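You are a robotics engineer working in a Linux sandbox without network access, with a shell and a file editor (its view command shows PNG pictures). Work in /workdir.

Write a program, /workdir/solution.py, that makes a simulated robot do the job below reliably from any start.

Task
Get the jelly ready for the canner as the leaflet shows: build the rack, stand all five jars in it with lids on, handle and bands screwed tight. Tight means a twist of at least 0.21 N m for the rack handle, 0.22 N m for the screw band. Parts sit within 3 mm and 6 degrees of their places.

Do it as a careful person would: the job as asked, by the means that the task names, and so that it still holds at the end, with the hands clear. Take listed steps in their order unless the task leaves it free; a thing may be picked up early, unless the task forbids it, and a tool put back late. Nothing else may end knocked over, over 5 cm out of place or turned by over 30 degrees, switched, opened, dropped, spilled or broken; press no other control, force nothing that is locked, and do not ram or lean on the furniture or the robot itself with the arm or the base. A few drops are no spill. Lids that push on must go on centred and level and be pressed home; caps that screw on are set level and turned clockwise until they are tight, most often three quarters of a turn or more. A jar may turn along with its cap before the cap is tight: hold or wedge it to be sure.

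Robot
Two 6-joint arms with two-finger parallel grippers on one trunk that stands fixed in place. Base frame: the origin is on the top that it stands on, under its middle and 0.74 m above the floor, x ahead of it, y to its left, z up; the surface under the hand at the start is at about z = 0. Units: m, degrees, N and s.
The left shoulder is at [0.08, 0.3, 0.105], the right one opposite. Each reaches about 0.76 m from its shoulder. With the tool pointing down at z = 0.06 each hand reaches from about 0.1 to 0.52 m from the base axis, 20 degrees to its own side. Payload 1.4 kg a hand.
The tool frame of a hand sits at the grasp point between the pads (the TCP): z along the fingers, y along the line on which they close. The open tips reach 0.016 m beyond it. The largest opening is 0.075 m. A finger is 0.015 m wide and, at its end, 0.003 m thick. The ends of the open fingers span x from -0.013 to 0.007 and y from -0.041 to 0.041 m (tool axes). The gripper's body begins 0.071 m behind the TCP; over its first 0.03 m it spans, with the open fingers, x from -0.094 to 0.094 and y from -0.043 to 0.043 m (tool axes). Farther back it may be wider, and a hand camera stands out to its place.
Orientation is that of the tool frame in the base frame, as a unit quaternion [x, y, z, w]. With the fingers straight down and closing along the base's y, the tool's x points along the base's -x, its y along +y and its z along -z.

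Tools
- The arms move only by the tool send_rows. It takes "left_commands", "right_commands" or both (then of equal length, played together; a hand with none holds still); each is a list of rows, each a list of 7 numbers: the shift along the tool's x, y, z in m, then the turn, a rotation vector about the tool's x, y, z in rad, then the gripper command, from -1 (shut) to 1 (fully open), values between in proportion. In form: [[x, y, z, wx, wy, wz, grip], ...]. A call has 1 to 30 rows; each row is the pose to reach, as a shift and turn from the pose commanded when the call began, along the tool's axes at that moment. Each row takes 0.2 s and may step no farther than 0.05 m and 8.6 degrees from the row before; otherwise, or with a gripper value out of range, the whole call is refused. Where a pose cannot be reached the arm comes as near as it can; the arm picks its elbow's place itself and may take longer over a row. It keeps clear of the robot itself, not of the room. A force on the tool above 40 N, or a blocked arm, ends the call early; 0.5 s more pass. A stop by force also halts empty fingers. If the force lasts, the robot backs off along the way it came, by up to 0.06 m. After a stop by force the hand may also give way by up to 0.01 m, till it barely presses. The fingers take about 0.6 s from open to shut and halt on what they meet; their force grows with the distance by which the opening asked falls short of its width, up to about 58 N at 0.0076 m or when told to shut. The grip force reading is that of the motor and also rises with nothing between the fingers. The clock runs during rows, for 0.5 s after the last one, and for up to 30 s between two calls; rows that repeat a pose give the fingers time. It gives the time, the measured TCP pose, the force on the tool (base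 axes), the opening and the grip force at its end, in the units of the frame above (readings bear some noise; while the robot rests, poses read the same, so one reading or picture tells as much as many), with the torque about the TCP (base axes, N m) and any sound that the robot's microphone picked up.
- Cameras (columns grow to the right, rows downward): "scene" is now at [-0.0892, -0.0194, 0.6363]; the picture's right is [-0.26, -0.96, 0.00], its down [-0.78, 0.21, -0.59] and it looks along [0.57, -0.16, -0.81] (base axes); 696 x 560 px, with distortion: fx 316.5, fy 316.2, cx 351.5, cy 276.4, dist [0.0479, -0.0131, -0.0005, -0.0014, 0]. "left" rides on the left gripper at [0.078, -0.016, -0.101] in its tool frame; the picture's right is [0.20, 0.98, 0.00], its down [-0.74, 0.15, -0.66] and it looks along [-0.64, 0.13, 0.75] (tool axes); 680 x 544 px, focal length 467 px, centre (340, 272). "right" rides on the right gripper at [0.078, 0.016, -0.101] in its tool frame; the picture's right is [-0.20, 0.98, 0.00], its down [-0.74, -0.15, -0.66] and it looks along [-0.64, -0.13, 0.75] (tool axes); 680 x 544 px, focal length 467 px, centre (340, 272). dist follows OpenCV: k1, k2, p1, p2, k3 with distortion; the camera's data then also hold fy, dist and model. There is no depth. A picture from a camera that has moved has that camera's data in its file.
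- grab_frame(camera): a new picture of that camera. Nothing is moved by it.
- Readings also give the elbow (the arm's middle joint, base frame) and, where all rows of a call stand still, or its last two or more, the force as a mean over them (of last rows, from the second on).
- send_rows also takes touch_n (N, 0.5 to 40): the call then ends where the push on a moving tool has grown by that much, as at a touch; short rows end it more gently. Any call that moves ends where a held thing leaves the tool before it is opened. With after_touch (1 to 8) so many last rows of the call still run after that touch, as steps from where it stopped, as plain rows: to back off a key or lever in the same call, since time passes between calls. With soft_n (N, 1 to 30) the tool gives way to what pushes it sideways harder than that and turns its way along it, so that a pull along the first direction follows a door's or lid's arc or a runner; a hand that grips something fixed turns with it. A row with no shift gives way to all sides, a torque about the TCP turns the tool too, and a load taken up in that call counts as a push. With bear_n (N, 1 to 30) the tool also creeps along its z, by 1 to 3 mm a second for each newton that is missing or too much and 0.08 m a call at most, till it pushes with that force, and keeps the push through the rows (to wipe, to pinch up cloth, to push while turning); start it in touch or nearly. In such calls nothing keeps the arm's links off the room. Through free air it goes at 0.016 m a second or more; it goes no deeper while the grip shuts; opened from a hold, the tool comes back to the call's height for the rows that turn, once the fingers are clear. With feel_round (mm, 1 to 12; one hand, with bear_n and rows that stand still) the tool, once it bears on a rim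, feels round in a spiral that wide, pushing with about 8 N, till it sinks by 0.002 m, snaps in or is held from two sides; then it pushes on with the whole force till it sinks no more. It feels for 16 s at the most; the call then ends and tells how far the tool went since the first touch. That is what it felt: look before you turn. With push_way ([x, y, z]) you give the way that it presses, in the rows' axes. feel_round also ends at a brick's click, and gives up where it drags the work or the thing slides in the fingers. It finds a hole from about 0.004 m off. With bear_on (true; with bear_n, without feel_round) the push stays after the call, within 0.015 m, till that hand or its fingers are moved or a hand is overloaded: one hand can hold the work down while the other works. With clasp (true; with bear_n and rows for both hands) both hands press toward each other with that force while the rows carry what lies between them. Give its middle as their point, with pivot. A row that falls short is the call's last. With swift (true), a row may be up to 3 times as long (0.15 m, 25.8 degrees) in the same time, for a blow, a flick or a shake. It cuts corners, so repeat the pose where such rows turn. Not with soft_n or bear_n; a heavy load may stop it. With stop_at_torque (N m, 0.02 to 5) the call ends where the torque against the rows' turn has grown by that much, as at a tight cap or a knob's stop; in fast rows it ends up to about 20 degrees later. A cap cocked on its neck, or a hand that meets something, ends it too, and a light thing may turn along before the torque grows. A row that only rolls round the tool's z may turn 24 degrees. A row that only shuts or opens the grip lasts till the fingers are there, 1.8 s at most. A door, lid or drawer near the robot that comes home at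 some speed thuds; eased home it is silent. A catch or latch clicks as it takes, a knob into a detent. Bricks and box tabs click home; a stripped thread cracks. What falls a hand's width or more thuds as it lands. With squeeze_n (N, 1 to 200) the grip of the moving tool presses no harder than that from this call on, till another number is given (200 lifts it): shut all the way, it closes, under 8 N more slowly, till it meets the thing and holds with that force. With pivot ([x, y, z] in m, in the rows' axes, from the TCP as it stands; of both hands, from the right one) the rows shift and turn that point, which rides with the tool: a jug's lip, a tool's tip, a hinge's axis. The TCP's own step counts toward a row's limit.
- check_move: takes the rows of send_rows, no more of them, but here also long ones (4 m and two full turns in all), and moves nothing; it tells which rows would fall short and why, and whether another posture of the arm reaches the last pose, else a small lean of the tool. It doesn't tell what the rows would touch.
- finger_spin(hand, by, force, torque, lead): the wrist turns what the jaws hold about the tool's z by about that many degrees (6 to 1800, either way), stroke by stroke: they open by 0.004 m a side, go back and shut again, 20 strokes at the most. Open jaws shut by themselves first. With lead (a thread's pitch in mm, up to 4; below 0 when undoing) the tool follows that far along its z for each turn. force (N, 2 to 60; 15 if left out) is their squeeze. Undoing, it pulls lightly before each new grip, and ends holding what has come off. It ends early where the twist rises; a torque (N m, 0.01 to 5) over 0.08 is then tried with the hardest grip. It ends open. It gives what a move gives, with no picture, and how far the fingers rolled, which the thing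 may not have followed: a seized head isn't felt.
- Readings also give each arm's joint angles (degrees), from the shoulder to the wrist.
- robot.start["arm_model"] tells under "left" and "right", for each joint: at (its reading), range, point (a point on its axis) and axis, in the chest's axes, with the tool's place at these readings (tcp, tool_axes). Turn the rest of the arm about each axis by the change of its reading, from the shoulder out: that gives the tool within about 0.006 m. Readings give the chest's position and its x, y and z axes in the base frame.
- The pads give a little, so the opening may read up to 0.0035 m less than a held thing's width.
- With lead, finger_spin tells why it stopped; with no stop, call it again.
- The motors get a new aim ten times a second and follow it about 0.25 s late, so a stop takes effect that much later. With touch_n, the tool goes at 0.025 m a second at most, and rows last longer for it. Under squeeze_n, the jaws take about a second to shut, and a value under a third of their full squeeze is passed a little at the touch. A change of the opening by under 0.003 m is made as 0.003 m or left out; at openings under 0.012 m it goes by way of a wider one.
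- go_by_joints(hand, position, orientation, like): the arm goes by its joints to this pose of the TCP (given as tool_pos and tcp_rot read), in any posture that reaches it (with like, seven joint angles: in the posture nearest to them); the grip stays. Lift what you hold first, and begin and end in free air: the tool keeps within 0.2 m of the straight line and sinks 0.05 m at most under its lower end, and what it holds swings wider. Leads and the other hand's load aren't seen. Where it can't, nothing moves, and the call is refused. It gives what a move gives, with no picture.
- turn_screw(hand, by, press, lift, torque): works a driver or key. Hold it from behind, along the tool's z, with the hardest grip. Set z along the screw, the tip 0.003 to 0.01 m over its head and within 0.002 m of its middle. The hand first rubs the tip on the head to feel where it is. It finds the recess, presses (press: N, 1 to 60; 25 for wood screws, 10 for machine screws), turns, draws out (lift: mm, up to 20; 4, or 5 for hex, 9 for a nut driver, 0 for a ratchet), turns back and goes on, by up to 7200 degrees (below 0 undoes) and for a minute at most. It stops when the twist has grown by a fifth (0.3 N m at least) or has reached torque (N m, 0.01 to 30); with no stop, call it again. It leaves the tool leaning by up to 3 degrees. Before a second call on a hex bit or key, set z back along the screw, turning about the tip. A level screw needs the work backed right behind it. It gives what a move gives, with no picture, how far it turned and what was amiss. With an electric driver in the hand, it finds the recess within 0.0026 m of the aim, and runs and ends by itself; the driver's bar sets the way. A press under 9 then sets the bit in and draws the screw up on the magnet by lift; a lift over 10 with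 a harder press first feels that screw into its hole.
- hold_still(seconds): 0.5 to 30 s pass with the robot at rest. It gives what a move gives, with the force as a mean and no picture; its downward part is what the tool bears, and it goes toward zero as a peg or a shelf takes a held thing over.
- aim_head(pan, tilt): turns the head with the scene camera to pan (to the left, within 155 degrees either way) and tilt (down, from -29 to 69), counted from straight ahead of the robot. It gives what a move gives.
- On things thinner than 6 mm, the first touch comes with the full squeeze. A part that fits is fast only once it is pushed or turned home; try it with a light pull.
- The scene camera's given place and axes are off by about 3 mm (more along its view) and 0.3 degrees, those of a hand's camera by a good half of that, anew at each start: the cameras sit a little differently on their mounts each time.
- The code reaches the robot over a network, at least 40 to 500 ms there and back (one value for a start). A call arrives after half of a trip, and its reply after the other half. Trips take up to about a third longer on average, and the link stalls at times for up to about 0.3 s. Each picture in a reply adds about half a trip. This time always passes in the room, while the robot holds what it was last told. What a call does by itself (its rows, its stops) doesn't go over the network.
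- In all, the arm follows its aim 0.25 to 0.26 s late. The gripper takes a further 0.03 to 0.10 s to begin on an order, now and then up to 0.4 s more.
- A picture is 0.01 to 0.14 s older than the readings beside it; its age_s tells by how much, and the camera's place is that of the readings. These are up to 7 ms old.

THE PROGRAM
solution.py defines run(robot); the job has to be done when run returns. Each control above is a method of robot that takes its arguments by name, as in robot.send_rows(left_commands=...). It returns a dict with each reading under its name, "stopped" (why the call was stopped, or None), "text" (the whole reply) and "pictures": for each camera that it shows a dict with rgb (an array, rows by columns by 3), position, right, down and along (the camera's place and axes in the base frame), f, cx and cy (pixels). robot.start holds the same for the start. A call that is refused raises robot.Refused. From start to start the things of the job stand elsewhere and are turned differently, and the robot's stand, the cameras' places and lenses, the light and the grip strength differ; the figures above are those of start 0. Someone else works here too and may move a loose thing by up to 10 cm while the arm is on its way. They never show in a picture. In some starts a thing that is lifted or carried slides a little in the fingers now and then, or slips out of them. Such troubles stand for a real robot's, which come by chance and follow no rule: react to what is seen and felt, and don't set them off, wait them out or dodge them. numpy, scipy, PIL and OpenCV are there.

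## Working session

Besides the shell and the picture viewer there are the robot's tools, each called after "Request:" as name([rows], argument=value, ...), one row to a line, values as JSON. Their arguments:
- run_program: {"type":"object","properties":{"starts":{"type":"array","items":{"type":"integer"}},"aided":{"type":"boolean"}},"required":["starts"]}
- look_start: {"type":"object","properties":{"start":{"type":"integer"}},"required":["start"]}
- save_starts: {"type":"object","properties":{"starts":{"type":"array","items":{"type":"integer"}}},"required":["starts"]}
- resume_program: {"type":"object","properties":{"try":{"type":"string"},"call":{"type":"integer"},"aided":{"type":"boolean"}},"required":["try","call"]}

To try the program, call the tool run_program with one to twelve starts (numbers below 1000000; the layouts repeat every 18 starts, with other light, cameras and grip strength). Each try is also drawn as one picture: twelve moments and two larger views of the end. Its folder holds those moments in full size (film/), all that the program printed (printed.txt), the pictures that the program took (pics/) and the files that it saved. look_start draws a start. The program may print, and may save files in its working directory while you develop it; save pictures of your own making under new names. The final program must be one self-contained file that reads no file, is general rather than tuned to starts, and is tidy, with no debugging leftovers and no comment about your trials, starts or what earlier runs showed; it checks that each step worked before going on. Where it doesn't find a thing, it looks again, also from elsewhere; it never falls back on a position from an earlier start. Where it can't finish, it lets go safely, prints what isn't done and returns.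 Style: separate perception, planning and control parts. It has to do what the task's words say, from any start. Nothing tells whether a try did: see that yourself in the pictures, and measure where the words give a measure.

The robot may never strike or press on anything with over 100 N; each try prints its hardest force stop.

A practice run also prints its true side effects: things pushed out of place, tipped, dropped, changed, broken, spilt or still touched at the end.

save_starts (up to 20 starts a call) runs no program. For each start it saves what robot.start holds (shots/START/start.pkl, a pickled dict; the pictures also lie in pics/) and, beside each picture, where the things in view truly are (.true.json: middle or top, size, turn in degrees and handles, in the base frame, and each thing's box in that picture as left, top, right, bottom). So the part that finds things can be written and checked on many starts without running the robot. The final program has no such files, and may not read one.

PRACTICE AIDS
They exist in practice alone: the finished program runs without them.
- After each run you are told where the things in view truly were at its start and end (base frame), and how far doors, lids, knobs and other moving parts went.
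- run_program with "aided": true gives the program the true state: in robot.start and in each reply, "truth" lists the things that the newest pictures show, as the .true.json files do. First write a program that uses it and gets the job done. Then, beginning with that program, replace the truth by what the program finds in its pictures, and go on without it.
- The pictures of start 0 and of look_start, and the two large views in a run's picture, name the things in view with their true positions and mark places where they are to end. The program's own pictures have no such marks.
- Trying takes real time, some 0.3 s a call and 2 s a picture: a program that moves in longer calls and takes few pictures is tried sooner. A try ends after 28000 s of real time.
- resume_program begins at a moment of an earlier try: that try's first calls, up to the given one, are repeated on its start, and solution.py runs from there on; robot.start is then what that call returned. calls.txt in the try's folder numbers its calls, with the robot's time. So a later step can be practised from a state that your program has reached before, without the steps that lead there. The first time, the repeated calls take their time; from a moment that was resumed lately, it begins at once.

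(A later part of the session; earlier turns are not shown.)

```bash
cd /workdir; cat dev/src/25_world* dev/src/26_close*
```

```text
# ---------------------------------------------------------------------------
# Perception: what is known of the table
# ---------------------------------------------------------------------------

class World:
    """The furniture, the rack with what has been put into it, and the loose parts."""

    def __init__(self):
        self.mats, self.leaflet, self.rack = [], None, None
        self.cloth, self.pucks, self.loose, self.ghosts = [], [], [], []
        self.placed = {}    # the poses, in the rack's frame, of parts by their kind and place
        self.sealed, self.tight, self.handle_turn = set(), set(), 0.0
        self.upset = set()    # the kinds of which one has been dropped

    def seat(self, kind, place):
        """Where a part belongs, in the rack's frame. Lids and bands belong on their jar, wherever that stands."""
        if kind in (LID, BAND):
            spot = self.placed[JAR, place][:3, 3]
        else:
            spot = apply(self.placed[DIVIDER, 0], RINGS[place]) if kind.count > 1 else np.zeros(3)
        return pose(place=spot * (1, 1, 0) + kind.seat * UP)

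    def open_places(self, kind):
        """The places that lack a part of this kind and are ready for it."""
        if kind is SEALED_JAR:
            ready = self.sealed
        elif kind is JAR:
            ready = set(range(5)) - self.sealed if (HANDLE, 0) in self.placed else ()
        else:
            ready = [0] if kind is SPACER else self.places(KINDS[KINDS.index(kind) - 1])
        return [place for place in ready if (kind, place) not in self.placed]

    def places(self, kind):
        return [place for placed, place in self.placed if placed is kind]

    def not_tight(self, kind):
        screwed = self.places(kind) if kind in (HANDLE, BAND, SEALED_JAR) else ()
        return [place for place in screwed if (kind, place) not in self.tight]

    def wanted(self, kind):
        """How many parts of a kind have yet to go into the rack."""
        total = len(self.sealed) if kind is SEALED_JAR else kind.count - len(self.sealed) * (kind.count > 1)
        return total - len(self.places(kind))

    def missing(self, kind):
        return self.wanted(kind) > sum(part.kind is kind for part in self.loose)

    def undone(self):
        kinds = (*KINDS, SEALED_JAR)
        return ([f'{self.wanted(kind)} {kind.name}(s) not in the rack' for kind in kinds if self.wanted(kind)]
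                + [f'a {kind.name} not screwed tight' for kind in kinds for _ in self.not_tight(kind)])

    def in_rack(self, point):
        return distance(point, self.rack[:3, 3]) < PLATE_RADIUS

    def rests(self, kind):
        return [*kind.rests, *kind.falls] if kind in self.upset else kind.rests

    def take(self, part):
        if part in self.loose:
            self.loose.remove(part)
            on_puck = part.kind is LID and abs(part.frame[2, 3] - PUCK_TOP - 0.002) < 0.004
            if on_puck and all(distance(part.middle, puck) > 0.03 for puck in self.pucks):
                self.pucks.append(part.frame[:3, 3])

    def put(self, kind, place):
        self.placed[kind, place] = self.seat(kind, place)

    def unseat(self, kind, place):
        """Counts a part in the rack as a loose one again."""
        self.loose.append(Part(kind, self.rack @ self.placed.pop((kind, place)), sure=True))
        self.upset.add(kind)

    def seal(self, place, band):
        """Counts a jar, its lid and its band, which has this pose, as one thing from now on."""
        for kind in (JAR, LID, BAND):
            del self.placed[kind, place]
        self.sealed.add(place)
        self.placed[SEALED_JAR, place] = levelled(inverse(self.rack) @ band, JAR.seat)

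    def lose(self, part):
        """Notes that a part is not where it seemed to be."""
        if part in self.loose:
            self.loose.remove(part)
            self.ghosts.append(part)

    def doubt(self, kind):
        """Gives up the loose parts of a kind, so that others are looked for."""
        for part in [part for part in self.loose if part.kind is kind]:
            self.lose(part)

    def racked(self, skip=None):
        """The parts in the rack, but for those in the place to be skipped."""
        return [Part(kind, self.rack @ frame) for (kind, place), frame in self.placed.items()
                if kind.count == 1 or place != skip]

    def inside_mat(self, point):
        """How far a point lies inside the edge of a mat; below 0 outside them."""
        return max(np.min(MAT_CORNERS[2, :2] - np.abs(apply(inverse(mat), point)[:2])) for mat in self.mats)

    def ground(self, point, radius=0.0):
        """The height of what a thing of this radius stands on."""
        return MAT_TOP * (self.inside_mat(point) > -radius)

    def beside_mats(self):
        """The strips outside the mats, which hold baskets and trays, with their heights."""
        strips = []
        for mat, sign in zip(sorted(self.mats, key=lambda mat: mat[1, 3]), (-1, 1)):
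            corners = mat[:3, 3] + [(x, sign * y, 0) for x, y in ((-0.15, 0.174), (0.17, 0.174), (0.17, 0.4), (-0.15, 0.4))]
            full = any(abs(outline[:, 1].mean() - corners[:, 1].mean()) < 0.15 for outline in self.cloth)
            strips.append((corners, 0.012 * full, 0.085 if full else 0.055))
        return strips

    def columns(self, without=None, skip=None):
        """All that an arm has to keep clear of, each as a ground outline, a radius round it and a height."""
        columns = [(np.zeros(3), 0.06, 0.05), (np.zeros(3), 0.035, 0.7), (self.rack[:3, 3], PLATE_RADIUS, PLATE_TOP),
                   (self.rack[:3, 3], 0.004, STUD_TOP), *self.beside_mats()]
        for base in BASES.values():
            columns += [(base, 0.052, 0.14), (base + MAT_CORNERS * (0.25, 0.75, 0), 0, 0.008)]
        for part in np.linspace(0, 1, 24):
            edge = apply(self.leaflet, LEAFLET_CORNERS[1:3] + 1.5 * part * (LEAFLET_CORNERS[0] - LEAFLET_CORNERS[1]))
            columns.append((edge, 0.005, edge[0, 2] + 0.01))
        columns += [(apply(mat, MAT_CORNERS), 0, MAT_TOP) for mat in self.mats]
        columns += [(outline, 0, 0.105) for outline in self.cloth] + [(puck, 0.012, PUCK_TOP) for puck in self.pucks]
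        parts = [part for part in self.loose + self.racked(skip) if without not in (part, part.kind)]
        return columns + [column for part in parts for column in part.columns()]

    def find_furniture(self, view):
        """Finds the mats, the leaflet and the rack plate. Returns whether all are known."""
        overview = Overview(view)
        if len(mats := overview.find_mats()) == 2:
            self.mats = mats
            cloth = cv2.morphologyEx((overview.plan('cloth', 0.08) > 0.7).view(np.uint8), cv2.MORPH_OPEN, np.ones((7, 7)))
            outlines = cv2.findContours(cloth * self.zone(0.34), cv2.RETR_EXTERNAL, cv2.CHAIN_APPROX_SIMPLE)[0]
            self.cloth = [Overview.GRID[tuple(cv2.convexHull(outline)[:, 0].T[::-1])] for outline in outlines]
        self.leaflet = next(iter(overview.find_leaflet()), self.leaflet)
        self.rack = next(iter(overview.find_plate()), self.rack)
        return len(self.mats) == 2 and self.leaflet is not None and self.rack is not None

    def follow_plate(self, view):
        """Notes the rack's new place if a picture shows that it has been shifted."""
        for plate in Overview(view).find_plate():
            if 0.015 < distance(plate[:3, 3], self.rack[:3, 3]) < 0.13:
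                self.rack = pose(self.rack[:3, :3], plate[:3, 3] * (1, 1, 0))

    def zone(self, beyond):
        """The cells of an overview that lie at most so far to the side of the mats' middles."""
        sides = [mat[1, 3] for mat in self.mats]
        x, y = Overview.GRID[..., 0], Overview.GRID[..., 1]
        return (y > min(sides) - beyond) & (y < max(sides) + beyond) & (x < self.mats[0][0, 3] + 0.33)

    def open_zone(self):
        """The cells of an overview where a loose part may lie."""
        zone = self.zone(0.24).view(np.uint8)
        behind_leaflet = apply(self.leaflet, np.vstack([LEAFLET_CORNERS[1:3], LEAFLET_CORNERS[[3, 0]] * (2, 1.3, 0)]))
        for corners in [behind_leaflet] + [corners + MAT_CORNERS * (0.2, 0, 0) + (0.03, 0, 0) for corners, _, _ in self.beside_mats()]:
            cells = (corners - Overview.GRID[0, 0])[:, 1::-1] / Overview.CELL
            cv2.fillConvexPoly(zone, cells.round().astype(np.int32), 0)
        return zone

    def update(self, view):
        """Checks the loose parts against a picture and adds missing ones."""
        overview, zone = Overview(view), self.open_zone()
        for part in self.racked():
            view.hide(hull_points(part.kind, part.frame), 2)
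        for kind in (SEALED_JAR, JAR, BAND, HANDLE, DIVIDER, LID, SPACER):
            if kind is DIVIDER:
                view.hide(apply(self.rack, ring(20)[0] * PLATE_RADIUS + PLATE_TOP * UP), 1)
                view.hide(apply(self.leaflet, LEAFLET_CORNERS + np.outer((0.04, 0.008, -0.008, -0.04), (0, 1, 0))), 1)
            if self.wanted(kind):
                self.update_kind(overview, zone, kind, self.wanted(kind))
            for part in self.loose:
                if part.kind is kind:
                    view.hide(hull_points(kind, part.frame), 2)

    def update_kind(self, overview, zone, kind, wanted):
        view = overview.view
        spots = [(Part(kind, shifted(frame, self.ground(frame[:3, 3]) * UP)), colour)
                 for frame, colour in overview.candidates(kind, self.rests(kind), zone, wanted + 4)
                 if colour > kind.least[0]]
        known = [part for part in self.loose if part.kind is kind]
        kept = [part for part in known if part.sure or part.near([spot for spot, _ in spots], 0.02)
                or view.shows(view.project(hull_points(kind, part.frame))).mean() < 0.8]
        ghosts = [ghost for ghost in self.ghosts if ghost.kind is kind]
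        found = [(self.refine(view, spot) * colour, spot) for spot, colour in spots
                 if len(kept) < wanted and not spot.near(ghosts, 0.015)]
        for merit, spot in sorted(found, key=first, reverse=True):
            if merit and len(kept) < wanted and not spot.near(kept, 0.03):
                kept.append(spot)
        unseen = [part for part in known if part not in kept][:wanted - len(kept)]
        self.loose = [part for part in self.loose if part.kind is not kind] + kept + unseen

    def refine(self, view, part):
        """Fits a part that shows by its colours to the picture's edges. Returns how well it fits, or 0."""
        kind, spread = part.kind, (0.008, 0.008, 0.003, 0.06, 0.06, 0.1)
        guesses = attitudes(view, self, part) if kind is SPACER or kind in self.upset else [part.frame]
        fits = [fit_outline(view, kind.shape, [guess], spread, 0.012) for guess in guesses]
        part.frame, fit = max([(fits[0][0], fits[0][1] + 0.11)] + fits, key=second)
        if part.upright and kind is not HANDLE:
            height = kind.rests[0][2, 3] + self.ground(part.middle, 0.8 * min(kind.hull[0][0], 0.03))
            foot = view.on_level(view.project(part.frame[:3, 3]), height)
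            part.frame = pose(rot(UP * bearing(part.frame[:3, 0])), foot)
        fit = min(fit, max(map(second, fits)))
        return fit * (fit > kind.least[1])


# ---------------------------------------------------------------------------
# Perception: close looks with a hand's camera
# ---------------------------------------------------------------------------

GOOD_FIT = 0.42
RACK_ON_PLATE = pose(rot(UP * 0.1 * np.pi), -PLATE_TOP * UP)    # the leaflet has a ring between two spokes of holes
STANDING = np.array([0.003, 0.003, 0.002, 0.012, 0.012, 0.02])


def levelled(frame, height=None):
    """The frame stood upright, at its own height or the one given."""
    up = frame[:3, 2] * np.sign(frame[2, 2])
    place = frame[:3, 3] if height is None else frame[:3, 3] * (1, 1, 0) + height * UP
    return pose(rot(np.cross(up, UP)) @ frame[:3, :3], place)


def hide_part(view, part, spare=0.0):
    """Masks a part, unless it is mostly air."""
    for radius, low, high in part.kind.hull if part.kind is not DIVIDER else part.kind.hull[1:]:
        view.hide(apply(part.frame, np.vstack([ring(20)[0] * (radius + spare) + z * UP for z in (low, high + spare)])))


def hide_nearer(view, parts, point):
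    for part in parts:
        if distance(part.middle, view.eye) < distance(point, view.eye) - 0.02:
            hide_part(view, part, 0.001)


def attitudes(view, world, part):
    """A part in every way that it may stand or lie, on the same line of sight. From afar these look alike."""
    kind, axis = part.kind, part.frame[:3, 2]
    if kind in (DIVIDER, HANDLE):
        return [part.frame]
    poses = []
    for rest in world.rests(kind):
        way = rest[:3, 2] * (-1 if kind is SPACER and rest[:3, 2] @ axis < 0 else 1)
        turn = Rotation.align_vectors([way], [axis])[0].as_matrix() @ part.frame[:3, :3]
        middle = view.on_level(view.project(part.middle), Part(kind, rest).middle[2] + world.ground(part.middle))
        poses.append(pose(turn, middle - kind.hull[-1][2] / 2 * way))
    return poses


def handle_poses(world, handle):
    """A lying handle swung a little about its knob, with either end on whatever is under it."""
    knob, axis = apply(handle.frame, KNOB * UP), handle.frame[:3, 2]
    knob[2] = world.ground(knob) + 0.0165
    for swing in (0, -0.08, 0.08, -0.16, 0.16, -0.26, 0.26):
        foot = knob * (1, 1, 0) - KNOB * heading(bearing(axis) + swing)
        way = unit(knob - foot - (world.ground(foot) + 0.008) * UP)
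        yield pose(rot(np.cross(axis, way)) @ handle.frame[:3, :3], knob - KNOB * way)


def resting_poses(world, part):
    """How a part that is about there may rest. A jar or a band may stand aslant over a mat's edge."""
    radius, point = part.kind.hull[0][0], part.frame[:3, 3]
    if part.kind is HANDLE and not part.upright:
        return [part.frame, *handle_poses(world, part)]
    if part.frame[2, 2] < 0.7 or part.kind not in (JAR, BAND) or abs(world.inside_mat(point)) > radius + 0.012:
        return [part.frame]
    inward = unit([world.inside_mat(point + 0.001 * axis) - world.inside_mat(point) for axis in np.eye(3)])
    turn = levelled(part.frame)[:3, :3]
    return [part.frame] + [pose(rot(slope * np.cross(inward, UP)) @ turn, point * (1, 1, 0) + height * UP)
                           for slope, height in ((0, 0), (0, MAT_TOP), (0.17, 0.004), (0.28, 0.0065))]


def locate(view, world, part, search):
    """The pose of a part that lies within `search` of where it is thought to, or None."""
    hide_nearer(view, [other for other in world.loose + world.racked() if other is not part], part.middle)
    shape, spread = part.kind.shape, (search / 2, search / 2, 0.003, 0.04, 0.04, 0.15)
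    frame, fit = fit_outline(view, shape, resting_poses(world, part), spread, search)
    if part.kind is SPACER or part.kind in world.upset:
        other, other_fit = fit_outline(view, shape, attitudes(view, world, part), spread, search)
        frame, fit = (other, other_fit) if other_fit > fit + 0.03 else (frame, fit)
    note('locate', part.kind.name, fit=fit, at=frame, moved=gap(part.frame, frame), truth=(part.kind, frame))  #dev
    if fit < GOOD_FIT:
        return None
    return levelled(frame) if abs(frame[2, 2]) > 0.998 else frame


def locate_in_hand(view, tool, cargo, grip):
    """The cargo's pose in tool axes, or None. Between flat pads it can slide and swivel."""
    pads = apply(cargo.frame, grip.height * UP)
    for angles, search, enough in (((0, -0.08, 0.08), 0.005, 0.6), ((-0.18, 0.18, -0.3, 0.3, 0), 0.012, GOOD_FIT)):
        guesses = [tool @ pose(rot((0, angle, 0)), pads) @ shifted(cargo.frame, -pads) for angle in angles]
        frame, fit = fit_outline(view, cargo.kind.shape, guesses, (0.6 * search, 0.001, 0.6 * search, 0.03, 0.08, 0.03),
                                 search, tool[:3, :3])
        note('in hand', cargo.kind.name, fit=fit, moved=gap(cargo.frame, inverse(tool) @ frame))  #dev
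        if fit > enough * (0.6 if cargo.kind is DIVIDER else 1):
            return inverse(tool) @ frame
    return None


def locate_rack(view, world, wide=False):
    """The rack's pose by the holes in its plate, else by the outlines of its parts, or None."""
    if sighting := sight_plate(view, world.rack[:3, 3]):
        rack = view.frame @ sighting[0] @ RACK_ON_PLATE
        rack = rack @ fifths(rack, world.rack)
        note('plate', n=sighting[1], moved=gap(world.rack, rack))  #dev
    else:
        parts = [(part.kind.shape, inverse(world.rack) @ part.frame) for part in world.racked()]
        guesses = [world.rack @ pose(rot(UP * angle)) for angle in (np.linspace(-0.6, 0.6, 13) if wide else [0])]
        rack, fit = fit_outline(view, Group([(PLATE, pose())] + parts), guesses, STANDING, 0.015 if wide else 0.008)
        note('rack', fit=fit, moved=gap(world.rack, rack))  #dev
        if fit < (1 if wide else 0.7) * GOOD_FIT:
            return None
    world.rack = levelled(rack, 0)
    return rack


def locate_racked(view, world, shape, frame, place):
    """The pose of something that stands about there in a place of the rack, or None."""
    hide_nearer(view, world.racked(place), frame[:3, 3])
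    found, fit = fit_outline(view, shape, [frame], STANDING, 0.007)
    note('racked', fit=fit, moved=gap(frame, found))  #dev
    return found if fit > GOOD_FIT else None


def locate_seat(view, world, kind, place):
    """The pose that a part is to take in the rack, as this picture shows it, or None."""
    if kind not in (LID, BAND):
        rack = locate_rack(view, world)
        return None if rack is None else rack @ world.seat(kind, place)
    shape = JAR.shape if kind is LID else LIDDED_JAR
    if (jar := locate_racked(view, world, shape, world.rack @ world.placed[JAR, place], place)) is None:
        return None
    world.placed[JAR, place] = levelled(inverse(world.rack) @ jar, JAR.seat)
    return jar @ pose(place=(kind.seat - JAR.seat) * UP)


def measure_seated(view, world, kind, place):
    """How far a part in the rack is off its place, as a shift and a turn, or None. Notes how it stands."""
    rack = world.rack if kind in (LID, BAND) else locate_rack(view, world)
    found = None if rack is None else locate_racked(view, world, kind.shape, rack @ world.placed[kind, place], place)
    if found is None:
        return None
    found = inverse(rack) @ found
    world.placed[kind, place] = levelled(found, kind.seat)
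    return gap(world.seat(kind, place), found)


def sits_well(kind, off):
    """Judges what `measure_seated` gives. All but a lid were felt to go home, even if they don't show."""
    if off is None:
        return kind is not LID
    turned_off = kind is DIVIDER and abs(off[5]) > 0.05
    return np.hypot(off[0], off[1]) < (0.003 if kind is LID else 0.005) and off[2] < 0.004 and not turned_off


def locate_carried(view, carrier, frame):
    """The pose of the sealed jar that another hand holds about there, or None."""
    for finger in finger_slices(carrier.width):
        view.hide(apply(carrier.tool, finger[:3].reshape(-1, 3)), 6)
    found, fit = fit_outline(view, SEALED_JAR.shape, [frame], (0.004, 0.004, 0.004, 0.02, 0.02, 0.02), 0.012)
    note('carried', fit=fit, moved=gap(frame, found))  #dev
    return found if fit > GOOD_FIT else None
```

```bash
cd /workdir; cat dev/src/30_room* dev/src/31_plan*
```

```text
# ---------------------------------------------------------------------------
# Planning: free space and routes through it
# ---------------------------------------------------------------------------

def box_points(low, high, step=0.009):
    """Points on the faces of a box."""
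    ticks = [np.linspace(a, b, int(abs(b - a) / step) + 2) for a, b in zip(low, high)]
    points = np.stack(np.meshgrid(*ticks), -1).reshape(-1, 3)
    return points[np.any((points == low) | (points == high), axis=1)]


def tube_points(a, b, radius, step=0.02):
    """Points on the wall of a tube from a to b."""
    middles, ways = along_line(a, b, int(np.linalg.norm(np.subtract(b, a)) / step) + 2)
    across = np.linalg.svd(ways[:1])[2][1:]
    return (middles[:, None] + radius * ring(10)[0][:, :2] @ across).reshape(-1, 3)


@cache
def hand_points(side, width):
    """Points on the hand's skin, in tool axes."""
    pieces = [box_points(PALM.min(0), PALM.max(0), 0.012),
              apply(camera_mount(side), box_points((-0.0115, -0.0115, -0.023), (0.0115, 0.0115, 0))),
              tube_points((0.08, 0, -0.11), (-0.02, 0, -0.114), 0.007, 0.012),
              tube_points((-0.044, 0, -0.086), (-0.044, 0, -0.2), 0.031), tube_points((-0.08, 0, -0.086), (-0.08, 0, -0.11), 0.018)]
    for z in np.linspace(0.0155, -0.066, 16):
        low, high, thick = (np.interp(-z, -FINGER_LEVELS[:, 0], FINGER_LEVELS[:, k]) for k in (1, 2, 3))
        for y in (width / 2, width / 2 + thick):
            line = np.linspace((low, y, z), (high, y, z), int((high - low) / 0.008) + 2)
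            pieces += [line, line * (1, -1, 1)]
    return np.vstack(pieces)


COLUMN = tube_points((0, 0, 0), (0, 0, 0.14), 0.055)
UPPER_ARM = tube_points((0.02, 0, 0.09), (0.02, 0, 0.39), 0.05)
FOREARM = np.vstack([tube_points((0.06, 0, 0.425), (0.28, 0, 0.429), 0.04),
                     tube_points((0.02, -0.05, 0.369), (0.02, 0.05, 0.369), 0.05)])
WRIST = np.vstack([tube_points((0.24, 0, 0.355), (0.37, 0, 0.355), 0.034),
                   tube_points((0.265, -0.045, 0.429), (0.265, 0.045, 0.429), 0.036)])


CHANCE = np.random.default_rng(0)
REACH_MARKS = np.array([(0, 0, 0.02), (0.1, 0, -0.1), (-0.1, 0.05, -0.06), (-0.1, -0.05, -0.06)])


def travel(a, b):
    """How far the hand's outermost corners move from one pose to another."""
    return np.linalg.norm(apply(a, REACH_MARKS) - apply(b, REACH_MARKS), axis=1).max()


def backed(tool, back, up=0.0):
    return shifted(tool, up * UP - back * tool[:3, 2])


class Room:
    """The height of whatever stands on each spot of the table, with everything grown by several margins."""

    MARGINS = (0.014, 0.008, 0.003, 0.0)
    CELL = 0.002
    CORNER = np.array([-0.5, -0.9])
    SHAPE = np.array([900, 650])

    def __init__(self, columns, bodies=None):
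        """A column is a ground outline, a radius round that and a height. Bodies are points on the other arm."""
        self.bodies = None if bodies is None else cKDTree(bodies)
        self.tops = np.empty((len(self.MARGINS), *self.SHAPE), np.float32)
        for top, margin in zip(self.tops, self.MARGINS):
            top[:] = 0.3 * margin
            for outline, radius, height in sorted(columns, key=lambda column: column[2]):
                cells = np.round((np.reshape(outline, (-1, 3))[:, :2] - self.CORNER) / self.CELL * 8).astype(np.int32)
                level = height + margin * (1 if height > 0.02 else 0.3)
                cv2.fillConvexPoly(top, cells, level, shift=3)
                cv2.polylines(top, [cells[np.r_[:len(cells), 0]]], False, level,
                              max(1, round(2 * (radius + margin) / self.CELL)), shift=3)

    def cells(self, points):
        cells = ((points[..., :2] - self.CORNER) / self.CELL + 0.5).astype(int)
        return np.clip(cells[..., 1], 0, self.SHAPE[0] - 1), np.clip(cells[..., 0], 0, self.SHAPE[1] - 1)

    def crowding(self, points):
        """How many of the margins these points break."""
        rows, columns = self.cells(points)
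        broken = int(np.sum(np.any(points[:, 2] <= self.tops[:, rows, columns], axis=1)))
        if self.bodies is not None and broken < len(self.MARGINS):
            nearest = self.bodies.query(points[::2], distance_upper_bound=0.03)[0].min()
            broken = max(broken, int(np.sum(nearest < np.add(self.MARGINS, 0.008))))
        return broken


class Mover:
    """An arm with a certain opening and cargo (a part in tool axes), for asking where it may be."""

    def __init__(self, model, width, cargo=None, looking=False):
        """If it is looking, the line from its camera to the fingers has to be free, too."""
        self.model, self.side, self.cargo = model, model.side, cargo
        self.points = hand_points(self.side, round(width, 3))
        if looking:
            self.points = np.vstack([self.points, np.linspace(model.mount[:3, 3], (0, 0, 0.03), 21)[1:13]])
        if cargo:
            self.points = np.vstack([self.points, hull_points(cargo.kind, cargo.frame)])

    def body(self, tool, q):
        links = link_frames(self.side, q)
        return np.vstack([apply(tool, self.points), apply(links[2], FOREARM), apply(links[3], WRIST)])

    def crowding(self, tool, room, margin=0.03):
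        """How many of the room's margins the arm breaks in this pose, and its joints; infinitely many out of reach."""
        q = self.model.joints(tool, margin)
        return np.inf if q is None else room.crowding(self.body(tool, q)), q

    def polar(self, tool):
        """A pose as its bearing from the arm's base and the same pose swung to bearing zero."""
        swing = bearing(tool[:3, 3] - BASES[self.side])
        return swing, pose(rot((0, 0, -swing))) @ shifted(tool, -BASES[self.side])

    def unfold(self, swing, tool):
        return pose(rot((0, 0, swing)), BASES[self.side]) @ tool

    def sweep(self, a, b, room, allowed):
        """Joints along the arc from one pose to another, or None where it is more crowded than allowed."""
        (swing_a, flat_a), (swing_b, flat_b) = self.polar(a), self.polar(b)
        length = max(travel(flat_a, flat_b), abs(swing_b - swing_a) * (0.05 + max(flat_a[0, 3], flat_b[0, 3])))
        parts = np.linspace(0, 1, int(length / 0.01) + 2)
        path = [solve_joints(self.side, a)] + [None] * (len(parts) - 1)
        for k in sorted(range(1, len(parts)), key=lambda k: -(k & -k)):
            tool = self.unfold(swing_a + (swing_b - swing_a) * parts[k], blend(flat_a, flat_b, parts[k]))
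            crowding, path[k] = self.crowding(tool, room, -0.01)
            if crowding and crowding > allowed(tool):
                return None
        return path if np.abs(np.diff(path, axis=0)).max() < 0.3 else None

    def waypoints(self, start, goal):
        """Poses to pass through: near either end, aside, drawn in or raised. Tipped outward, a hand reaches higher."""
        (swing_a, flat_a), (swing_b, flat_b) = self.polar(start), self.polar(goal)
        turns, most = [flat_a[:3, :3], flat_b[:3, :3]], self.cargo.kind.tilt if self.cargo else 0.4
        if self.cargo:
            turns += [rot((0, 0, np.pi / 2 - bearing(turn[:, 1]))) @ turn for turn in turns]
            turns += [rot((0, -most, 0)) @ turn for turn in turns[:3]]
        else:
            turns += [tool_pose(0, 0, lean)[:3, :3] for lean in (0.1, 0.5)]
        poses = []
        for swing, flat in ((swing_a, flat_a), (swing_b, flat_b)):
            poses += [self.unfold(swing, pose(turn, (r, 0, z))) for turn in turns
                      for r in (flat[0, 3], flat[0, 3] - 0.05, 0.2, 0.3) for z in (0.08, 0.11, 0.14, 0.17, 0.21)]
            poses += [self.unfold(swing + aside, pose(rot((0, -tilt, 0)) @ flat[:3, :3], flat[:3, 3] + (out, 0, up)))
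                      for aside in (-0.35, -0.15, 0, 0.15, 0.35) for tilt in (0, most) for out in (0, 0.025)
                      for up in (0.015, 0.05)]
        return ([backed(end, back, up) for end in (start, goal) for back in (0, 0.03) for up in (0.015, 0.035, 0.06, 0.09)]
                + [shifted(tool, CHANCE.uniform(-0.01, 0.01, 3)) for tool in poses])

    def route(self, start, goal, room):
        """The shortest free way by a few waypoints, as a list of legs of joints, or None."""
        ends = [(end, min(self.crowding(end, room, -0.1)[0], 3)) for end in (start, goal)]
        for usual in (0, 1, 2, 2):
            def allowed(tool):
                return max([usual] + [crowding - int(travel(tool, end) / 0.03) for end, crowding in ends])

            if (direct := self.sweep(start, goal, room, allowed)) is not None:
                return [direct]
            nodes = [tool for tool in self.waypoints(start, goal) if self.crowding(tool, room)[0] <= allowed(tool)]
            if legs := self.link([goal, start] + nodes, room, allowed):
                return [leg[::-1] for leg in legs[::-1]]
            if legs := self.link([start, goal] + nodes, room, allowed):
                return legs
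        return None

    def link(self, nodes, room, allowed):
        """Searches for a chain of free legs from the first node to the second."""
        marks = np.array([apply(node, REACH_MARKS) for node in nodes])
        lengths = np.linalg.norm(marks[:, None] - marks, axis=3).max(2) + 0.04
        legs, queue = {0: []}, [(lengths[0, k] + 1.3 * lengths[k, 1], lengths[0, k], 0, k) for k in range(2, len(nodes))]
        heapq.heapify(queue)
        tries = 900
        while queue and tries:
            _, length, a, b = heapq.heappop(queue)
            if b in legs:
                continue
            tries -= 1
            if (leg := self.sweep(nodes[a], nodes[b], room, allowed)) is None:
                continue
            legs[b] = legs[a] + [leg]
            if b == 1:
                return legs[b]
            for k in set(range(len(nodes))) - set(legs):
                total = length + lengths[b, k]
                heapq.heappush(queue, (total + 1.3 * lengths[k, 1] * (k != 1) - (k == 1), total, b, k))
        return None


# ---------------------------------------------------------------------------
# Planning: grasps, and the hops by which a part gets to its place
# ---------------------------------------------------------------------------

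CROWDING_COSTS = (0, 0.7, 2.5, 7)
HOP_COST = 3.0
APPROACH, HOVER, TURNING_PLAY = 0.06, 0.016, 0.01
BAND_TILT, TWIST, FIRST_TURN = np.radians([9, 33, 70])
END_FOR_END = pose(rot((0, np.pi, 0)), 0.026 * UP)    # the spacer is the same either way up


@dataclass
class Spot:
    """A pose for a part: its place in the rack if that has a number, else somewhere to rest on the way."""

    frame: np.ndarray
    place: int = None
    cost: float = 0.0


@dataclass
class Hop:
    """One arm takes a part, which lies at `frame`, and brings it to a spot."""

    part: Part
    frame: np.ndarray
    side: str
    grip: Grip
    lean: float
    tool: np.ndarray
    spot: Spot
    cost: float


def grasp(grip, lean, phase=0):
    """The tool's pose in the frame of a part that it holds."""
    return backed(tool_pose(grip.height * UP, np.radians(phase), np.radians(lean)), grip.depth)


def turned(tool, frame, angle):
    """The tool's pose after the part at `frame` has been turned about its axis."""
    return frame @ pose(rot(UP * angle)) @ inverse(frame) @ tool


def tipped(tool, centre, angle):
    """The tool's pose when it leans farther by turning about a point."""
    return pose(rot(-angle * tool[:3, 1]), centre) @ shifted(tool, -centre)


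def lifted(frame, tool):
    """The tool's pose after it has lifted a part from where it stood or lay."""
    return backed(tool, 0, 0.025) if abs(frame[2, 2]) > 0.7 else backed(tool, 0.02, 0.012)


def picking_poses(kind, frame, tool):
    return [backed(tool, 0, 0.004), backed(tool, APPROACH), backed(tool, APPROACH / 2), lifted(frame, tool)]


def seating_poses(kind, frame, tool):
    poses = [backed(tool, 0, 0.002), backed(tool, 0, kind.entry - kind.seat + HOVER), backed(tool, 0.035)]
    if kind is HANDLE:
        poses += [backed(turned(tool, frame, -FIRST_TURN * part), 0, 0.005) for part in (0.35, 0.7, 1.05)]
    if kind is BAND:
        poses.append(backed(tipped(tool, frame[:3, 3], BAND_TILT), 0, 0.01))
    return poses


def strain(q, tool):
    """How awkward a posture is."""
    spare = np.minimum(q - JOINT_LOW, JOINT_HIGH - q)
    return 0.25 * q[5] ** 2 + 0.6 * q[4] ** 2 + 3 * tool[2, 1] ** 2 + 5 * np.sum(np.maximum(0.25 - spare, 0))


def stance(model, kind, grip, spot, hold, room):
    """The cost and the tool pose of the best way round to hold a part so at a spot."""
    mover, options, best = Mover(model, grip.opening, looking=True), [], (np.inf, None)
    passes = picking_poses if spot.place is None else seating_poses
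    for k in range(kind.folds):
        tool = spot.frame @ pose(rot(UP * 2 * np.pi * k / kind.folds)) @ hold
        if abs(tool[2, 1]) < 0.52 and (q := model.joints(tool, 0.07)) is not None:
            options.append((strain(q, tool), k, tool))
    for cost, _, tool in sorted(options):
        worst = 0
        for passed in passes(kind, spot.frame, tool):
            if worst >= len(CROWDING_COSTS) or cost + CROWDING_COSTS[worst] >= best[0]:
                break
            worst = max(worst, mover.crowding(passed, room, 0.04)[0])
        if worst < len(CROWDING_COSTS) and cost + CROWDING_COSTS[worst] < best[0]:
            best = cost + CROWDING_COSTS[worst], tool
    return best


def parked(side):
    """A pose in which an arm hides nothing of the work from the head."""
    return forward(side, np.radians([112 * np.sign(BASES[side][1]), 10, -15, -15, 0, 0]))


def lookouts(model):
    """Poses from which a hand's camera sees the table, first of all what the arm's base hides from the head."""
    base = BASES[model.side]
    for radius, height, lean in ((0.15, 0.15, -0.12), (0.34, 0.2, 0.35)):
        for swing in np.radians([60, 5, -50]) * np.sign(base[1]):
            tools = (tool_pose(base + (radius + more) * heading(swing) + height * UP, swing, lean + more)
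                     for more in np.arange(0, 0.1, 0.01))
            yield from itertools.islice((tool for tool in tools if model.joints(tool, 0.05) is not None), 1)


def plate_lookouts(model, middle):
    """Unlike postures in which a hand's camera sees the plate."""
    toward, far = bearing(middle - BASES[model.side]), distance(middle, BASES[model.side])
    for turn, back, height, lean in ((0, 0.14, 0.17, 10), (-55, 0.08, 0.16, 12), (-30, 0.04, 0.15, 25), (0, 0.18, 0.21, 25),
                                     (30, 0.04, 0.15, 25), (55, 0.08, 0.16, 12), (0, 0.08, 0.14, 5)):
        yaw = toward + np.radians(turn) * min(1, 0.3 / far) ** 1.5
        tools = (pose(rot(np.radians(lean + 40 * more) * heading(toward - np.pi / 2)) @ tool_pose(0, yaw)[:3, :3],
                      middle - (back + more) * heading(yaw) + height * UP) for more in np.arange(0, 0.3, 0.01))
        yield from itertools.islice((tool for tool in tools if model.joints(tool, 0.05) is not None), 1)


class Planner:
    def __init__(self, world, models, shunned):
        self.world, self.models, self.shunned = world, models, shunned

    def seat_room(self, kind, place):
        """The room without what belongs in this place."""
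        return Room(self.world.columns(skip=place) if kind.count > 1 else self.world.columns(without=kind))

    def free_points(self, room, radius, count):
        """Level spots near the rack that have free space of this radius and more round them."""
        world, sides = self.world, [mat[1, 3] for mat in self.world.mats]
        free = cv2.distanceTransform((room.tops[-1] < MAT_TOP + 1e-3).view(np.uint8), cv2.DIST_L2, 5) * Room.CELL
        points = np.array([(x, y, 0) for x in np.arange(0.13, world.leaflet[0, 3] - 0.05, 0.015)
                           for y in np.arange(min(sides) - 0.1, max(sides) + 0.1, 0.015)])
        from_rack = np.hypot(*(points - world.rack[:3, 3])[:, :2].T)
        spare = np.minimum(free[room.cells(points)], from_rack - PLATE_RADIUS) - radius
        chosen = []
        for k in np.argsort(from_rack - 2 * np.minimum(spare, 0.05)):
            if (len(chosen) < count and spare[k] > 0.02 and abs(world.inside_mat(points[k])) > min(radius, 0.045) + 0.012
                    and all(distance(points[k], other) > 0.065 for other in chosen)):
                chosen.append(points[k] + world.ground(points[k]) * UP)
        return chosen

    def rests(self, part, room):
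        """Spots where a part may be set down on its way. A lid is best taken up again from a puck."""
        kind = part.kind
        if kind is LID:
            spots = [Spot(pose(place=puck * (1, 1, 0) + (PUCK_TOP + 0.002) * UP)) for puck in self.world.pucks
                     if all(distance(puck, other.middle) > 0.045 for other in self.world.loose if other is not part)]
            return spots + [Spot(shifted(LID.falls[0], point), cost=6) for point in self.free_points(room, 0.022, 4)]
        spots = [Spot(pose(place=point), cost=2 * (kind is HANDLE))
                 for point in self.free_points(room, kind.hull[0][0], 14)]
        if kind in (SPACER, HANDLE) or kind is BAND and BAND in self.world.upset:
            half = kind.hull[-1][2] / 2
            spots += [Spot(shifted(rest, point), cost=1 + 4 * (kind is BAND))
                      for point in self.free_points(room, max(half, kind.hull[0][0]) + 0.01, 5)
                      for rest in lying(half, kind.hull[-1][0], range(0, 360, 45))]
        return spots

    def nearest_rest(self, side, cargo, grip):
        """The best spot for setting down what a hand holds, or None."""
        room = Room(self.world.columns())
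        options = [(stance(self.models[side], cargo.kind, grip, spot, inverse(cargo.frame), room)[0] + spot.cost, spot)
                   for spot in self.rests(cargo, room)]
        return min((option for option in options if option[0] < np.inf), key=first, default=(0, None))[1]

    def holds(self, kind, spot, room):
        """For each arm and grasp, the cost and the tool pose of holding a part at this spot."""
        found = {}
        for side, grip in itertools.product(SIDES, kind.grips if spot.place is None else kind.grips[:1]):
            if distance(spot.frame[:3, 3], BASES[side]) > 0.72:
                continue
            for lean, phase in itertools.product(grip.leans, range(0, 360 // kind.folds, 12)):
                hold = grasp(grip, lean, phase)
                if (kind.shape.contains(apply(hold, hand_points(side, grip.width + 0.003))).any()
                        or spot.place is not None and not kind.seat_leans[0] <= lean <= kind.seat_leans[1]):
                    continue
                cost, tool = stance(self.models[side], kind, grip, spot, hold, room)
                if tool is not None:
                    slant = np.arccos(min(-tool[2, 2], 1)) if spot.place is None else 1.5 * np.radians(lean)
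                    found[side, grip, lean, phase] = cost + spot.cost + slant ** 2 + self.shunned[kind, side, lean], tool
        return found

    def next_hop(self, kind, places):
        """The first hop of the cheapest way to get one of the loose parts of a kind into one of these places."""
        parts = [part for part in self.world.loose if part.kind is kind]
        rooms = {part: Room(self.world.columns(part)) for part in parts}
        picks = [(part, frame, self.holds(kind, Spot(frame), rooms[part])) for part in parts
                 for frame in [part.frame] + [part.frame @ END_FOR_END] * (kind is SPACER)]
        picks, onward = [pick for pick in picks if pick[2]], {}
        for place in places:
            spot = Spot(self.world.rack @ self.world.seat(kind, place), place)
            self.merge(onward, spot, self.holds(kind, spot, self.seat_room(kind, place)), 0)
        best = self.cheapest(picks, onward)
        if not picks or best and best.cost < 2 * HOP_COST:
            return best
        part = min(picks, key=lambda pick: min(map(first, pick[2].values())))[0]
        rests = [(spot, self.holds(kind, spot, rooms[part])) for spot in self.rests(part, rooms[part])]
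        for _ in range(3):
            before = dict(onward)
            for spot, holds in rests:
                rest = min((cost + before[key][0] for key, (cost, _) in holds.items() if key in before), default=np.inf)
                self.merge(onward, spot, holds, rest + HOP_COST)
        by_rests = self.cheapest([pick for pick in picks if pick[0] is part], onward)
        return min(filter(None, (best, by_rests)), key=lambda hop: hop.cost, default=None)

    @staticmethod
    def merge(onward, spot, holds, rest):
        """Notes this spot as the one to go to with each grasp for which it is the cheapest so far."""
        for key, (cost, _) in holds.items():
            if cost + rest < onward.get(key, (np.inf,))[0]:
                onward[key] = cost + rest, spot

    @staticmethod
    def cheapest(picks, onward):
        hops = [Hop(part, frame, *key[:3], tool, onward[key][1], cost + onward[key][0])
                for part, frame, holds in picks for key, (cost, tool) in holds.items() if key in onward]
        return min(hops, key=lambda hop: hop.cost, default=None)

    def turning(self, kind, place, frame):
        """The arm, tool pose and angle for the longest clockwise strokes on a part in the rack, or None."""
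        room, grip, options, step = self.seat_room(kind, place), kind.grips[0], [], np.pi / 18
        for side, lean in itertools.product(SIDES, LEANS):
            mover, looker = (Mover(self.models[side], grip.width + TURNING_PLAY, None, looking) for looking in (0, 1))
            tools = [turned(frame @ grasp(grip, lean), frame, -k * step) for k in range(36)]
            crowding = np.array([mover.crowding(tool, room, 0.07)[0] for tool in tools])
            for start, tool in enumerate(tools):
                at_start = max(looker.crowding(backed(tool, back), room, 0.07)[0] for back in (0.01, 0.025))
                for count in range(3, 19 if kind is HANDLE else 10):
                    if (worst := max(at_start, np.roll(crowding, -start)[:count + 1].max())) >= len(CROWDING_COSTS):
                        break
                    middle = tools[(start + count // 2) % 36]
                    cost = (25 / count + CROWDING_COSTS[int(worst)] + 2 * np.radians(lean) ** 2
                            + strain(solve_joints(side, middle), middle))
                    options.append((cost, side, tool, count * step))
        return min(options, key=first)[1:] if options else None

    def lifts(self, place):
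        """The arms, leans and tool poses that can take a sealed jar out of its ring, the best first."""
        spot = Spot(self.world.rack @ self.world.placed[SEALED_JAR, place], place)
        holds = self.holds(SEALED_JAR, spot, self.seat_room(SEALED_JAR, place))
        return [(side, lean, tool) for (side, _, lean, _), (_, tool) in sorted(holds.items(), key=lambda h: h[1][0])]

    def meeting(self, side, held, room):
        """Where one hand can twist a jar's band while the other holds its glass.

        Returns the first one's pose and the other's in the jar's frame, or None."""
        other, width = opposite(side), SEALED_JAR.grips[0].width + TURNING_PLAY
        twister, bare = Mover(self.models[side], width, Part(SEALED_JAR, held)), Mover(self.models[side], width)
        holder, best = Mover(self.models[other], FULL_OPENING), (0.012, None)
        for z, tilt, x, y in itertools.product((0.08, 0.11, 0.14), (35, 50), (0.2, 0.16, 0.24, 0.28),
                                               (0.06, 0.12, 0, -0.06)):
            foot = np.array([x, np.sign(BASES[side][1]) * y, z])
            toward = bearing(foot - BASES[other])
            jar = pose(rot(np.radians(tilt) * heading(toward + np.pi / 2)), foot)
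            for lean in (85, 70):
                hold = jar @ grasp(GLASS_GRIP, lean + tilt, np.degrees(toward))
                crowding, q = holder.crowding(hold, room, 0.15)
                if crowding or holder.crowding(backed(hold, APPROACH), room, 0.1)[0]:
                    continue
                body = cKDTree(holder.body(hold, q))
                for spin in np.radians(range(0, 360, 20)):
                    tools = [turned(jar @ inverse(held), jar, spin - angle) for angle in (0, TWIST / 2, TWIST)]
                    states = [twister.crowding(tool, room, 0.1) for tool in tools]
                    if not any(crowding for crowding, _ in states):
                        arms = np.vstack([bare.body(tool, q) for tool, (_, q) in zip(tools, states)])
                        between = min(body.query(arms, distance_upper_bound=0.04)[0].min(), 0.04)
                        best = max(best, (between, (tools[0], inverse(tools[0] @ held) @ hold)), key=first)
            if best[0] > 0.026:
                break
        return best[1]
```

```bash
cd /workdir; cat dev/src/40_arm* 
```

```text
# ---------------------------------------------------------------------------
# Control: one arm
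# ---------------------------------------------------------------------------

FRICTION = np.radians([0.3, 0.75, 0.5, 0.45, 0.52, 0.48])    # how far a moving joint trails its aim
FLEX = np.radians([0, 0.03, 0.02, 0.45, 0.4, 0])              # bend beyond the motor, per N m
BACKLASH = np.radians([0.18, 0.06, 0.04, 0.03, 0.1, 0.04])
STIFFNESS = np.array([80, 80, 80, 40, 10, 10.0])             # N m a radian


def eased(rows):
    """Shares of a way, one for each row, that slow down toward its end."""
    return np.sin(np.linspace(0, 0.45 * np.pi, int(1.4 * rows) + 3)[1:]) / np.sin(0.45 * np.pi)


class ArmModel:
    """What lies between an arm's readings and where its hand and camera truly are."""

    SPREAD = np.r_[np.full(6, 0.04), np.full(3, 0.0004), np.full(3, 0.003), (0.6, 1.5, 0.3, 0.6)]

    def __init__(self, side, mount, values=None):
        self.side = side
        self.values = np.zeros(len(self.SPREAD)) if values is None else values
        self.offset = self.values[:6]
        self.mount = mount @ nudge(self.values[6:12])
        self.flex = FLEX * (1 + np.r_[0, self.values[12:16], 0])

    def true_joints(self, read, ways, torques=None):
        torques = gravity_torques(read) if torques is None else torques
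        return read + self.offset + self.flex * torques - BACKLASH * ways

    def read_joints(self, true, ways=0):
        read = true - self.offset
        return read - self.flex * gravity_torques(read) + BACKLASH * ways

    def joints(self, tool, margin=0.02):
        """Joints for a true tool pose if the arm can get there, else None."""
        q = solve_joints(self.side, tool)
        if q is None:
            return None
        read = q - self.offset
        return q if np.all((read > JOINT_LOW + margin) & (read < JOINT_HIGH - margin)) else None


class Setback(Exception):
    """A step has not gone as planned."""


class Link:
    """The line to the robot. It passes each reply on to both arms."""

    def __init__(self, robot):
        self.robot, self.arms = robot, []

    def call(self, name, **arguments):
        """Uses one of the robot's controls. Returns why that ended early, if it did."""
        try:
            reply = getattr(self.robot, name)(**arguments)
        except self.robot.Refused as refusal:
            raise Setback(f'refused: {refusal}') from refusal
        for arm in self.arms:
            arm.take_reading(reply)
        return reply.get('stopped')

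    def picture(self, camera):
        return self.robot.grab_frame(camera=camera)['pictures'][camera]


class Arm:
    """Moves one arm in true coordinates, leading each soft joint by what it trails."""

    def __init__(self, link, side):
        self.link, self.side = link, side
        self.model = ArmModel(side, camera_mount(side))
        self.opening, self.load = FULL_OPENING, 0.0
        self.ways, self.bias, self.friction = np.zeros(6), np.zeros(6), FRICTION.copy()
        self.take_reading(link.robot.start)
        self.aim = self.read.copy()
        link.arms.append(self)

    def take_reading(self, reply):
        side = self.side
        angles = np.array(reply[side + '_joint angles'], float)[[0, 1, 3, 4, 5, 6]] - (0, 0, 90, 90, 90, 0)
        q = np.radians(angles) * ((-1, 1, 1, 1, -1, -1) if side == 'left' else 1)
        told = pose(Rotation.from_quat(reply[side + '_tcp_rot']).as_matrix(), reply[side + '_tool_pos'])
        weights = np.array([10, 10, 10, 1, 1, 1.0])
        system = np.vstack([jacobian(side, q) * weights[:, None], np.eye(6)])
        self.read = q + np.linalg.lstsq(system, np.r_[gap(forward(side, q), told) * weights, np.zeros(6)],
                                        rcond=None)[0]
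        self.width = reply[side + '_gripper_width']
        self.force = np.array(reply[side + '_wrist_force'])
        self.torque = np.array(reply[side + '_torque'])

    @property
    def q(self):
        return self.model.true_joints(self.read, self.ways)

    @property
    def tool(self):
        return forward(self.side, self.q)

    def send(self, aims, **options):
        """Plays a list of joint aims."""
        tools, grip = [forward(self.side, self.aim)], float(np.clip(2 * self.opening / FULL_OPENING - 1, -1, 1))
        for aim in aims:
            start, end = tools[-1], forward(self.side, np.clip(aim, JOINT_LOW, JOINT_HIGH))
            step = gap(start, end)
            parts = int(max(np.linalg.norm(step[:3]) / 0.049, np.linalg.norm(step[3:]) / 0.147)) + 1
            tools += [blend(start, end, (k + 1) / parts) for k in range(parts)]
        for k in range(0, len(tools) - 1, 30):
            steps = [inverse(tools[k]) @ tool for tool in tools[k + 1:k + 31]]
            rows = [[*step[:3, 3].tolist(), *rotvec(step[:3, :3]).tolist(), grip] for step in steps]
            if stopped := self.link.call('send_rows', **{self.side + '_commands': rows}, **options):
                note('stopped', stopped, force=self.force, torque=self.torque, at=self.tool)  #dev
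                for arm in self.link.arms:
                    arm.reset_aim()
                raise Setback(f'the {self.side} arm was stopped: {stopped}')
        self.aim = np.clip(aims[-1], JOINT_LOW, JOINT_HIGH)

    def reset_aim(self):
        """Makes the present pose the commanded one, which a stopped call leaves unknown for both arms."""
        self.aim = np.clip(self.read + self.bias, JOINT_LOW, JOINT_HIGH)
        tool = forward(self.side, self.aim)
        self.link.call('go_by_joints', hand=self.side, position=tool[:3, 3].tolist(),
                       orientation=Rotation.from_matrix(tool[:3, :3]).as_quat().tolist())

    def follow(self, path, push=None):
        """Runs through true joint positions, one a row, pressing with the force `push`."""
        last, ways, aims = self.q, self.ways.copy(), []
        moved = np.zeros(6)
        for q in path:
            moving = np.abs(q - last) > 0.002
            moved = np.where(moving & (np.sign(q - last) != ways), 0, moved) + np.abs(q - last) * moving
            ways = np.where(moving, np.sign(q - last), ways)
            last = np.where(moving, q, last)
            aims.append(self.model.read_joints(q, ways) + self.sag(q, push) + self.friction * ways * (moved > 0))
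        self.send(aims)
        self.ways = ways
        if push is None:
            surplus = (self.aim - self.read - self.sag(last) - self.friction * ways) * (moved > 0.03)
            self.bias += 0.25 * np.clip(surplus, -0.006, 0.006)
            self.friction += 0.1 * np.clip(surplus, -0.006, 0.006) * ways

    def sag(self, q, push=None):
        """How far the aim has to lie beyond q to bear the load and to press."""
        force = self.load * UP + (0 if push is None else push)
        return self.bias + jacobian(self.side, q)[:3].T @ force / STIFFNESS

    def pass_through(self, tools, push=None):
        """Runs through true tool poses, one a row."""
        path = [self.model.joints(tool, -0.03) for tool in tools]
        if any(q is None for q in path):
            raise Setback(f"a pose is out of the {self.side} arm's reach")
        self.follow(path, push)

    def move(self, tool, step=0.02):
        """Goes straight to a true tool pose, easing into it."""
        start = self.tool
        way = gap(start, tool)
        rows = max(np.linalg.norm(way[:3]) / step, np.linalg.norm(way[3:]) / 0.14)
        self.pass_through([blend(start, tool, part) for part in eased(rows)])

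    def drive(self, path, rows):
        """Runs along a path of joint positions in about so many rows, easing into its end."""
        parts = np.linspace(0, 1, len(path))
        self.follow(np.array([np.interp(eased(rows), parts, joint) for joint in np.transpose(path)]).T)

    def turn(self, frame, angle, start=None, push=None):
        """Turns the tool about the axis of a frame, from where it is or from the pose given."""
        start = self.tool if start is None else start
        angles = np.linspace(0, angle, int(abs(angle) / 0.13) + 2)[1:]
        self.pass_through([turned(start, frame, part) for part in angles], push)

    def press(self, force):
        """Presses down with this force where it is; with none, it takes the strain off what it touches."""
        self.follow([self.q] * 2, push=-force * UP)

    def open(self, width):
        self.opening = width
        self.send([self.aim])

    def shut(self, squeeze):
        self.opening = 0.0
        self.send([self.aim], squeeze_n=squeeze)

    def landing(self, q, point, height):
        """These joints with the shoulder alone turned till a point of the tool is at that height."""
        q = q.copy()
        for _ in range(3):
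            at = apply(forward(self.side, q), point)
            q[1] += (at[2] - height) / max(((at - BASES[self.side]) @ heading(q[0]) - JOINT_POINTS[1, 0]), 0.05)
        return q

    def trim(self, point, goal, slack):
        """Makes small moves of the wrist till the shoulder alone would lower a point of the tool onto the goal.

        Friction lets a joint stop anywhere near its aim, but always in the same place if it comes from one side."""
        lead = np.zeros(6)
        for attempt in range(9):
            q = self.landing(self.q, point, goal[2])
            landed, tolerance = apply(forward(self.side, q), point), slack + 0.00005 * attempt
            miss = (goal - landed)[:2]
            if np.linalg.norm(miss) < tolerance:
                break
            axes, points = joint_lines(link_frames(self.side, q))
            levers = np.cross(axes, landed - points)[:, :2]
            for joints in ([5], [3, 5], [4, 5], [3, 4]):
                change = np.linalg.lstsq(levers[joints].T, miss, rcond=None)[0]
                if np.linalg.norm(levers[joints].T @ change - miss) < 0.7 * tolerance and np.abs(change).max() < 0.035:
                    break
            wanted, end = self.read[joints] + change, self.read + self.sag(self.q)
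            end[joints] += change + 0.8 * self.friction[joints] + lead[joints]
            back = end.copy()
            back[joints] -= np.radians(2.2)
            self.send([back, back, (back + end) / 2, end])
            self.ways[joints] = 1
            lead[joints] += (wanted - self.read[joints]) / (attempt + 1.5)
        note('trim', n=attempt, miss=miss * 1e3)  #dev

    def lower(self, point, height, **options):
        """Slowly lowers a point of the tool toward a height, by the shoulder alone. Returns how low it has got.

        The joints are so soft that a centimetre too far presses with a few newtons only."""
        q = self.q
        end = self.read + self.sag(q) + self.landing(q, point, height) - q + self.friction * (0, 1, 0, 0, 0, 0)
        rows = int(abs(apply(self.tool, point)[2] - height) / 0.002) + 2
        self.send(np.linspace(self.aim, end, rows)[1:], **options)
        self.ways[1] = 1
        return apply(self.tool, point)[2]

    def twist_about(self, frame):
        """The torque on the hand about a frame's axis."""
        return (self.torque + np.cross(self.tool[:3, 3] - frame[:3, 3], self.force)) @ frame[:3, 2]

    def look(self):
        view = View(self.link.picture(self.side), self.tool @ self.model.mount)
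        hide_hand(view, self.tool, self.width)
        return view
```

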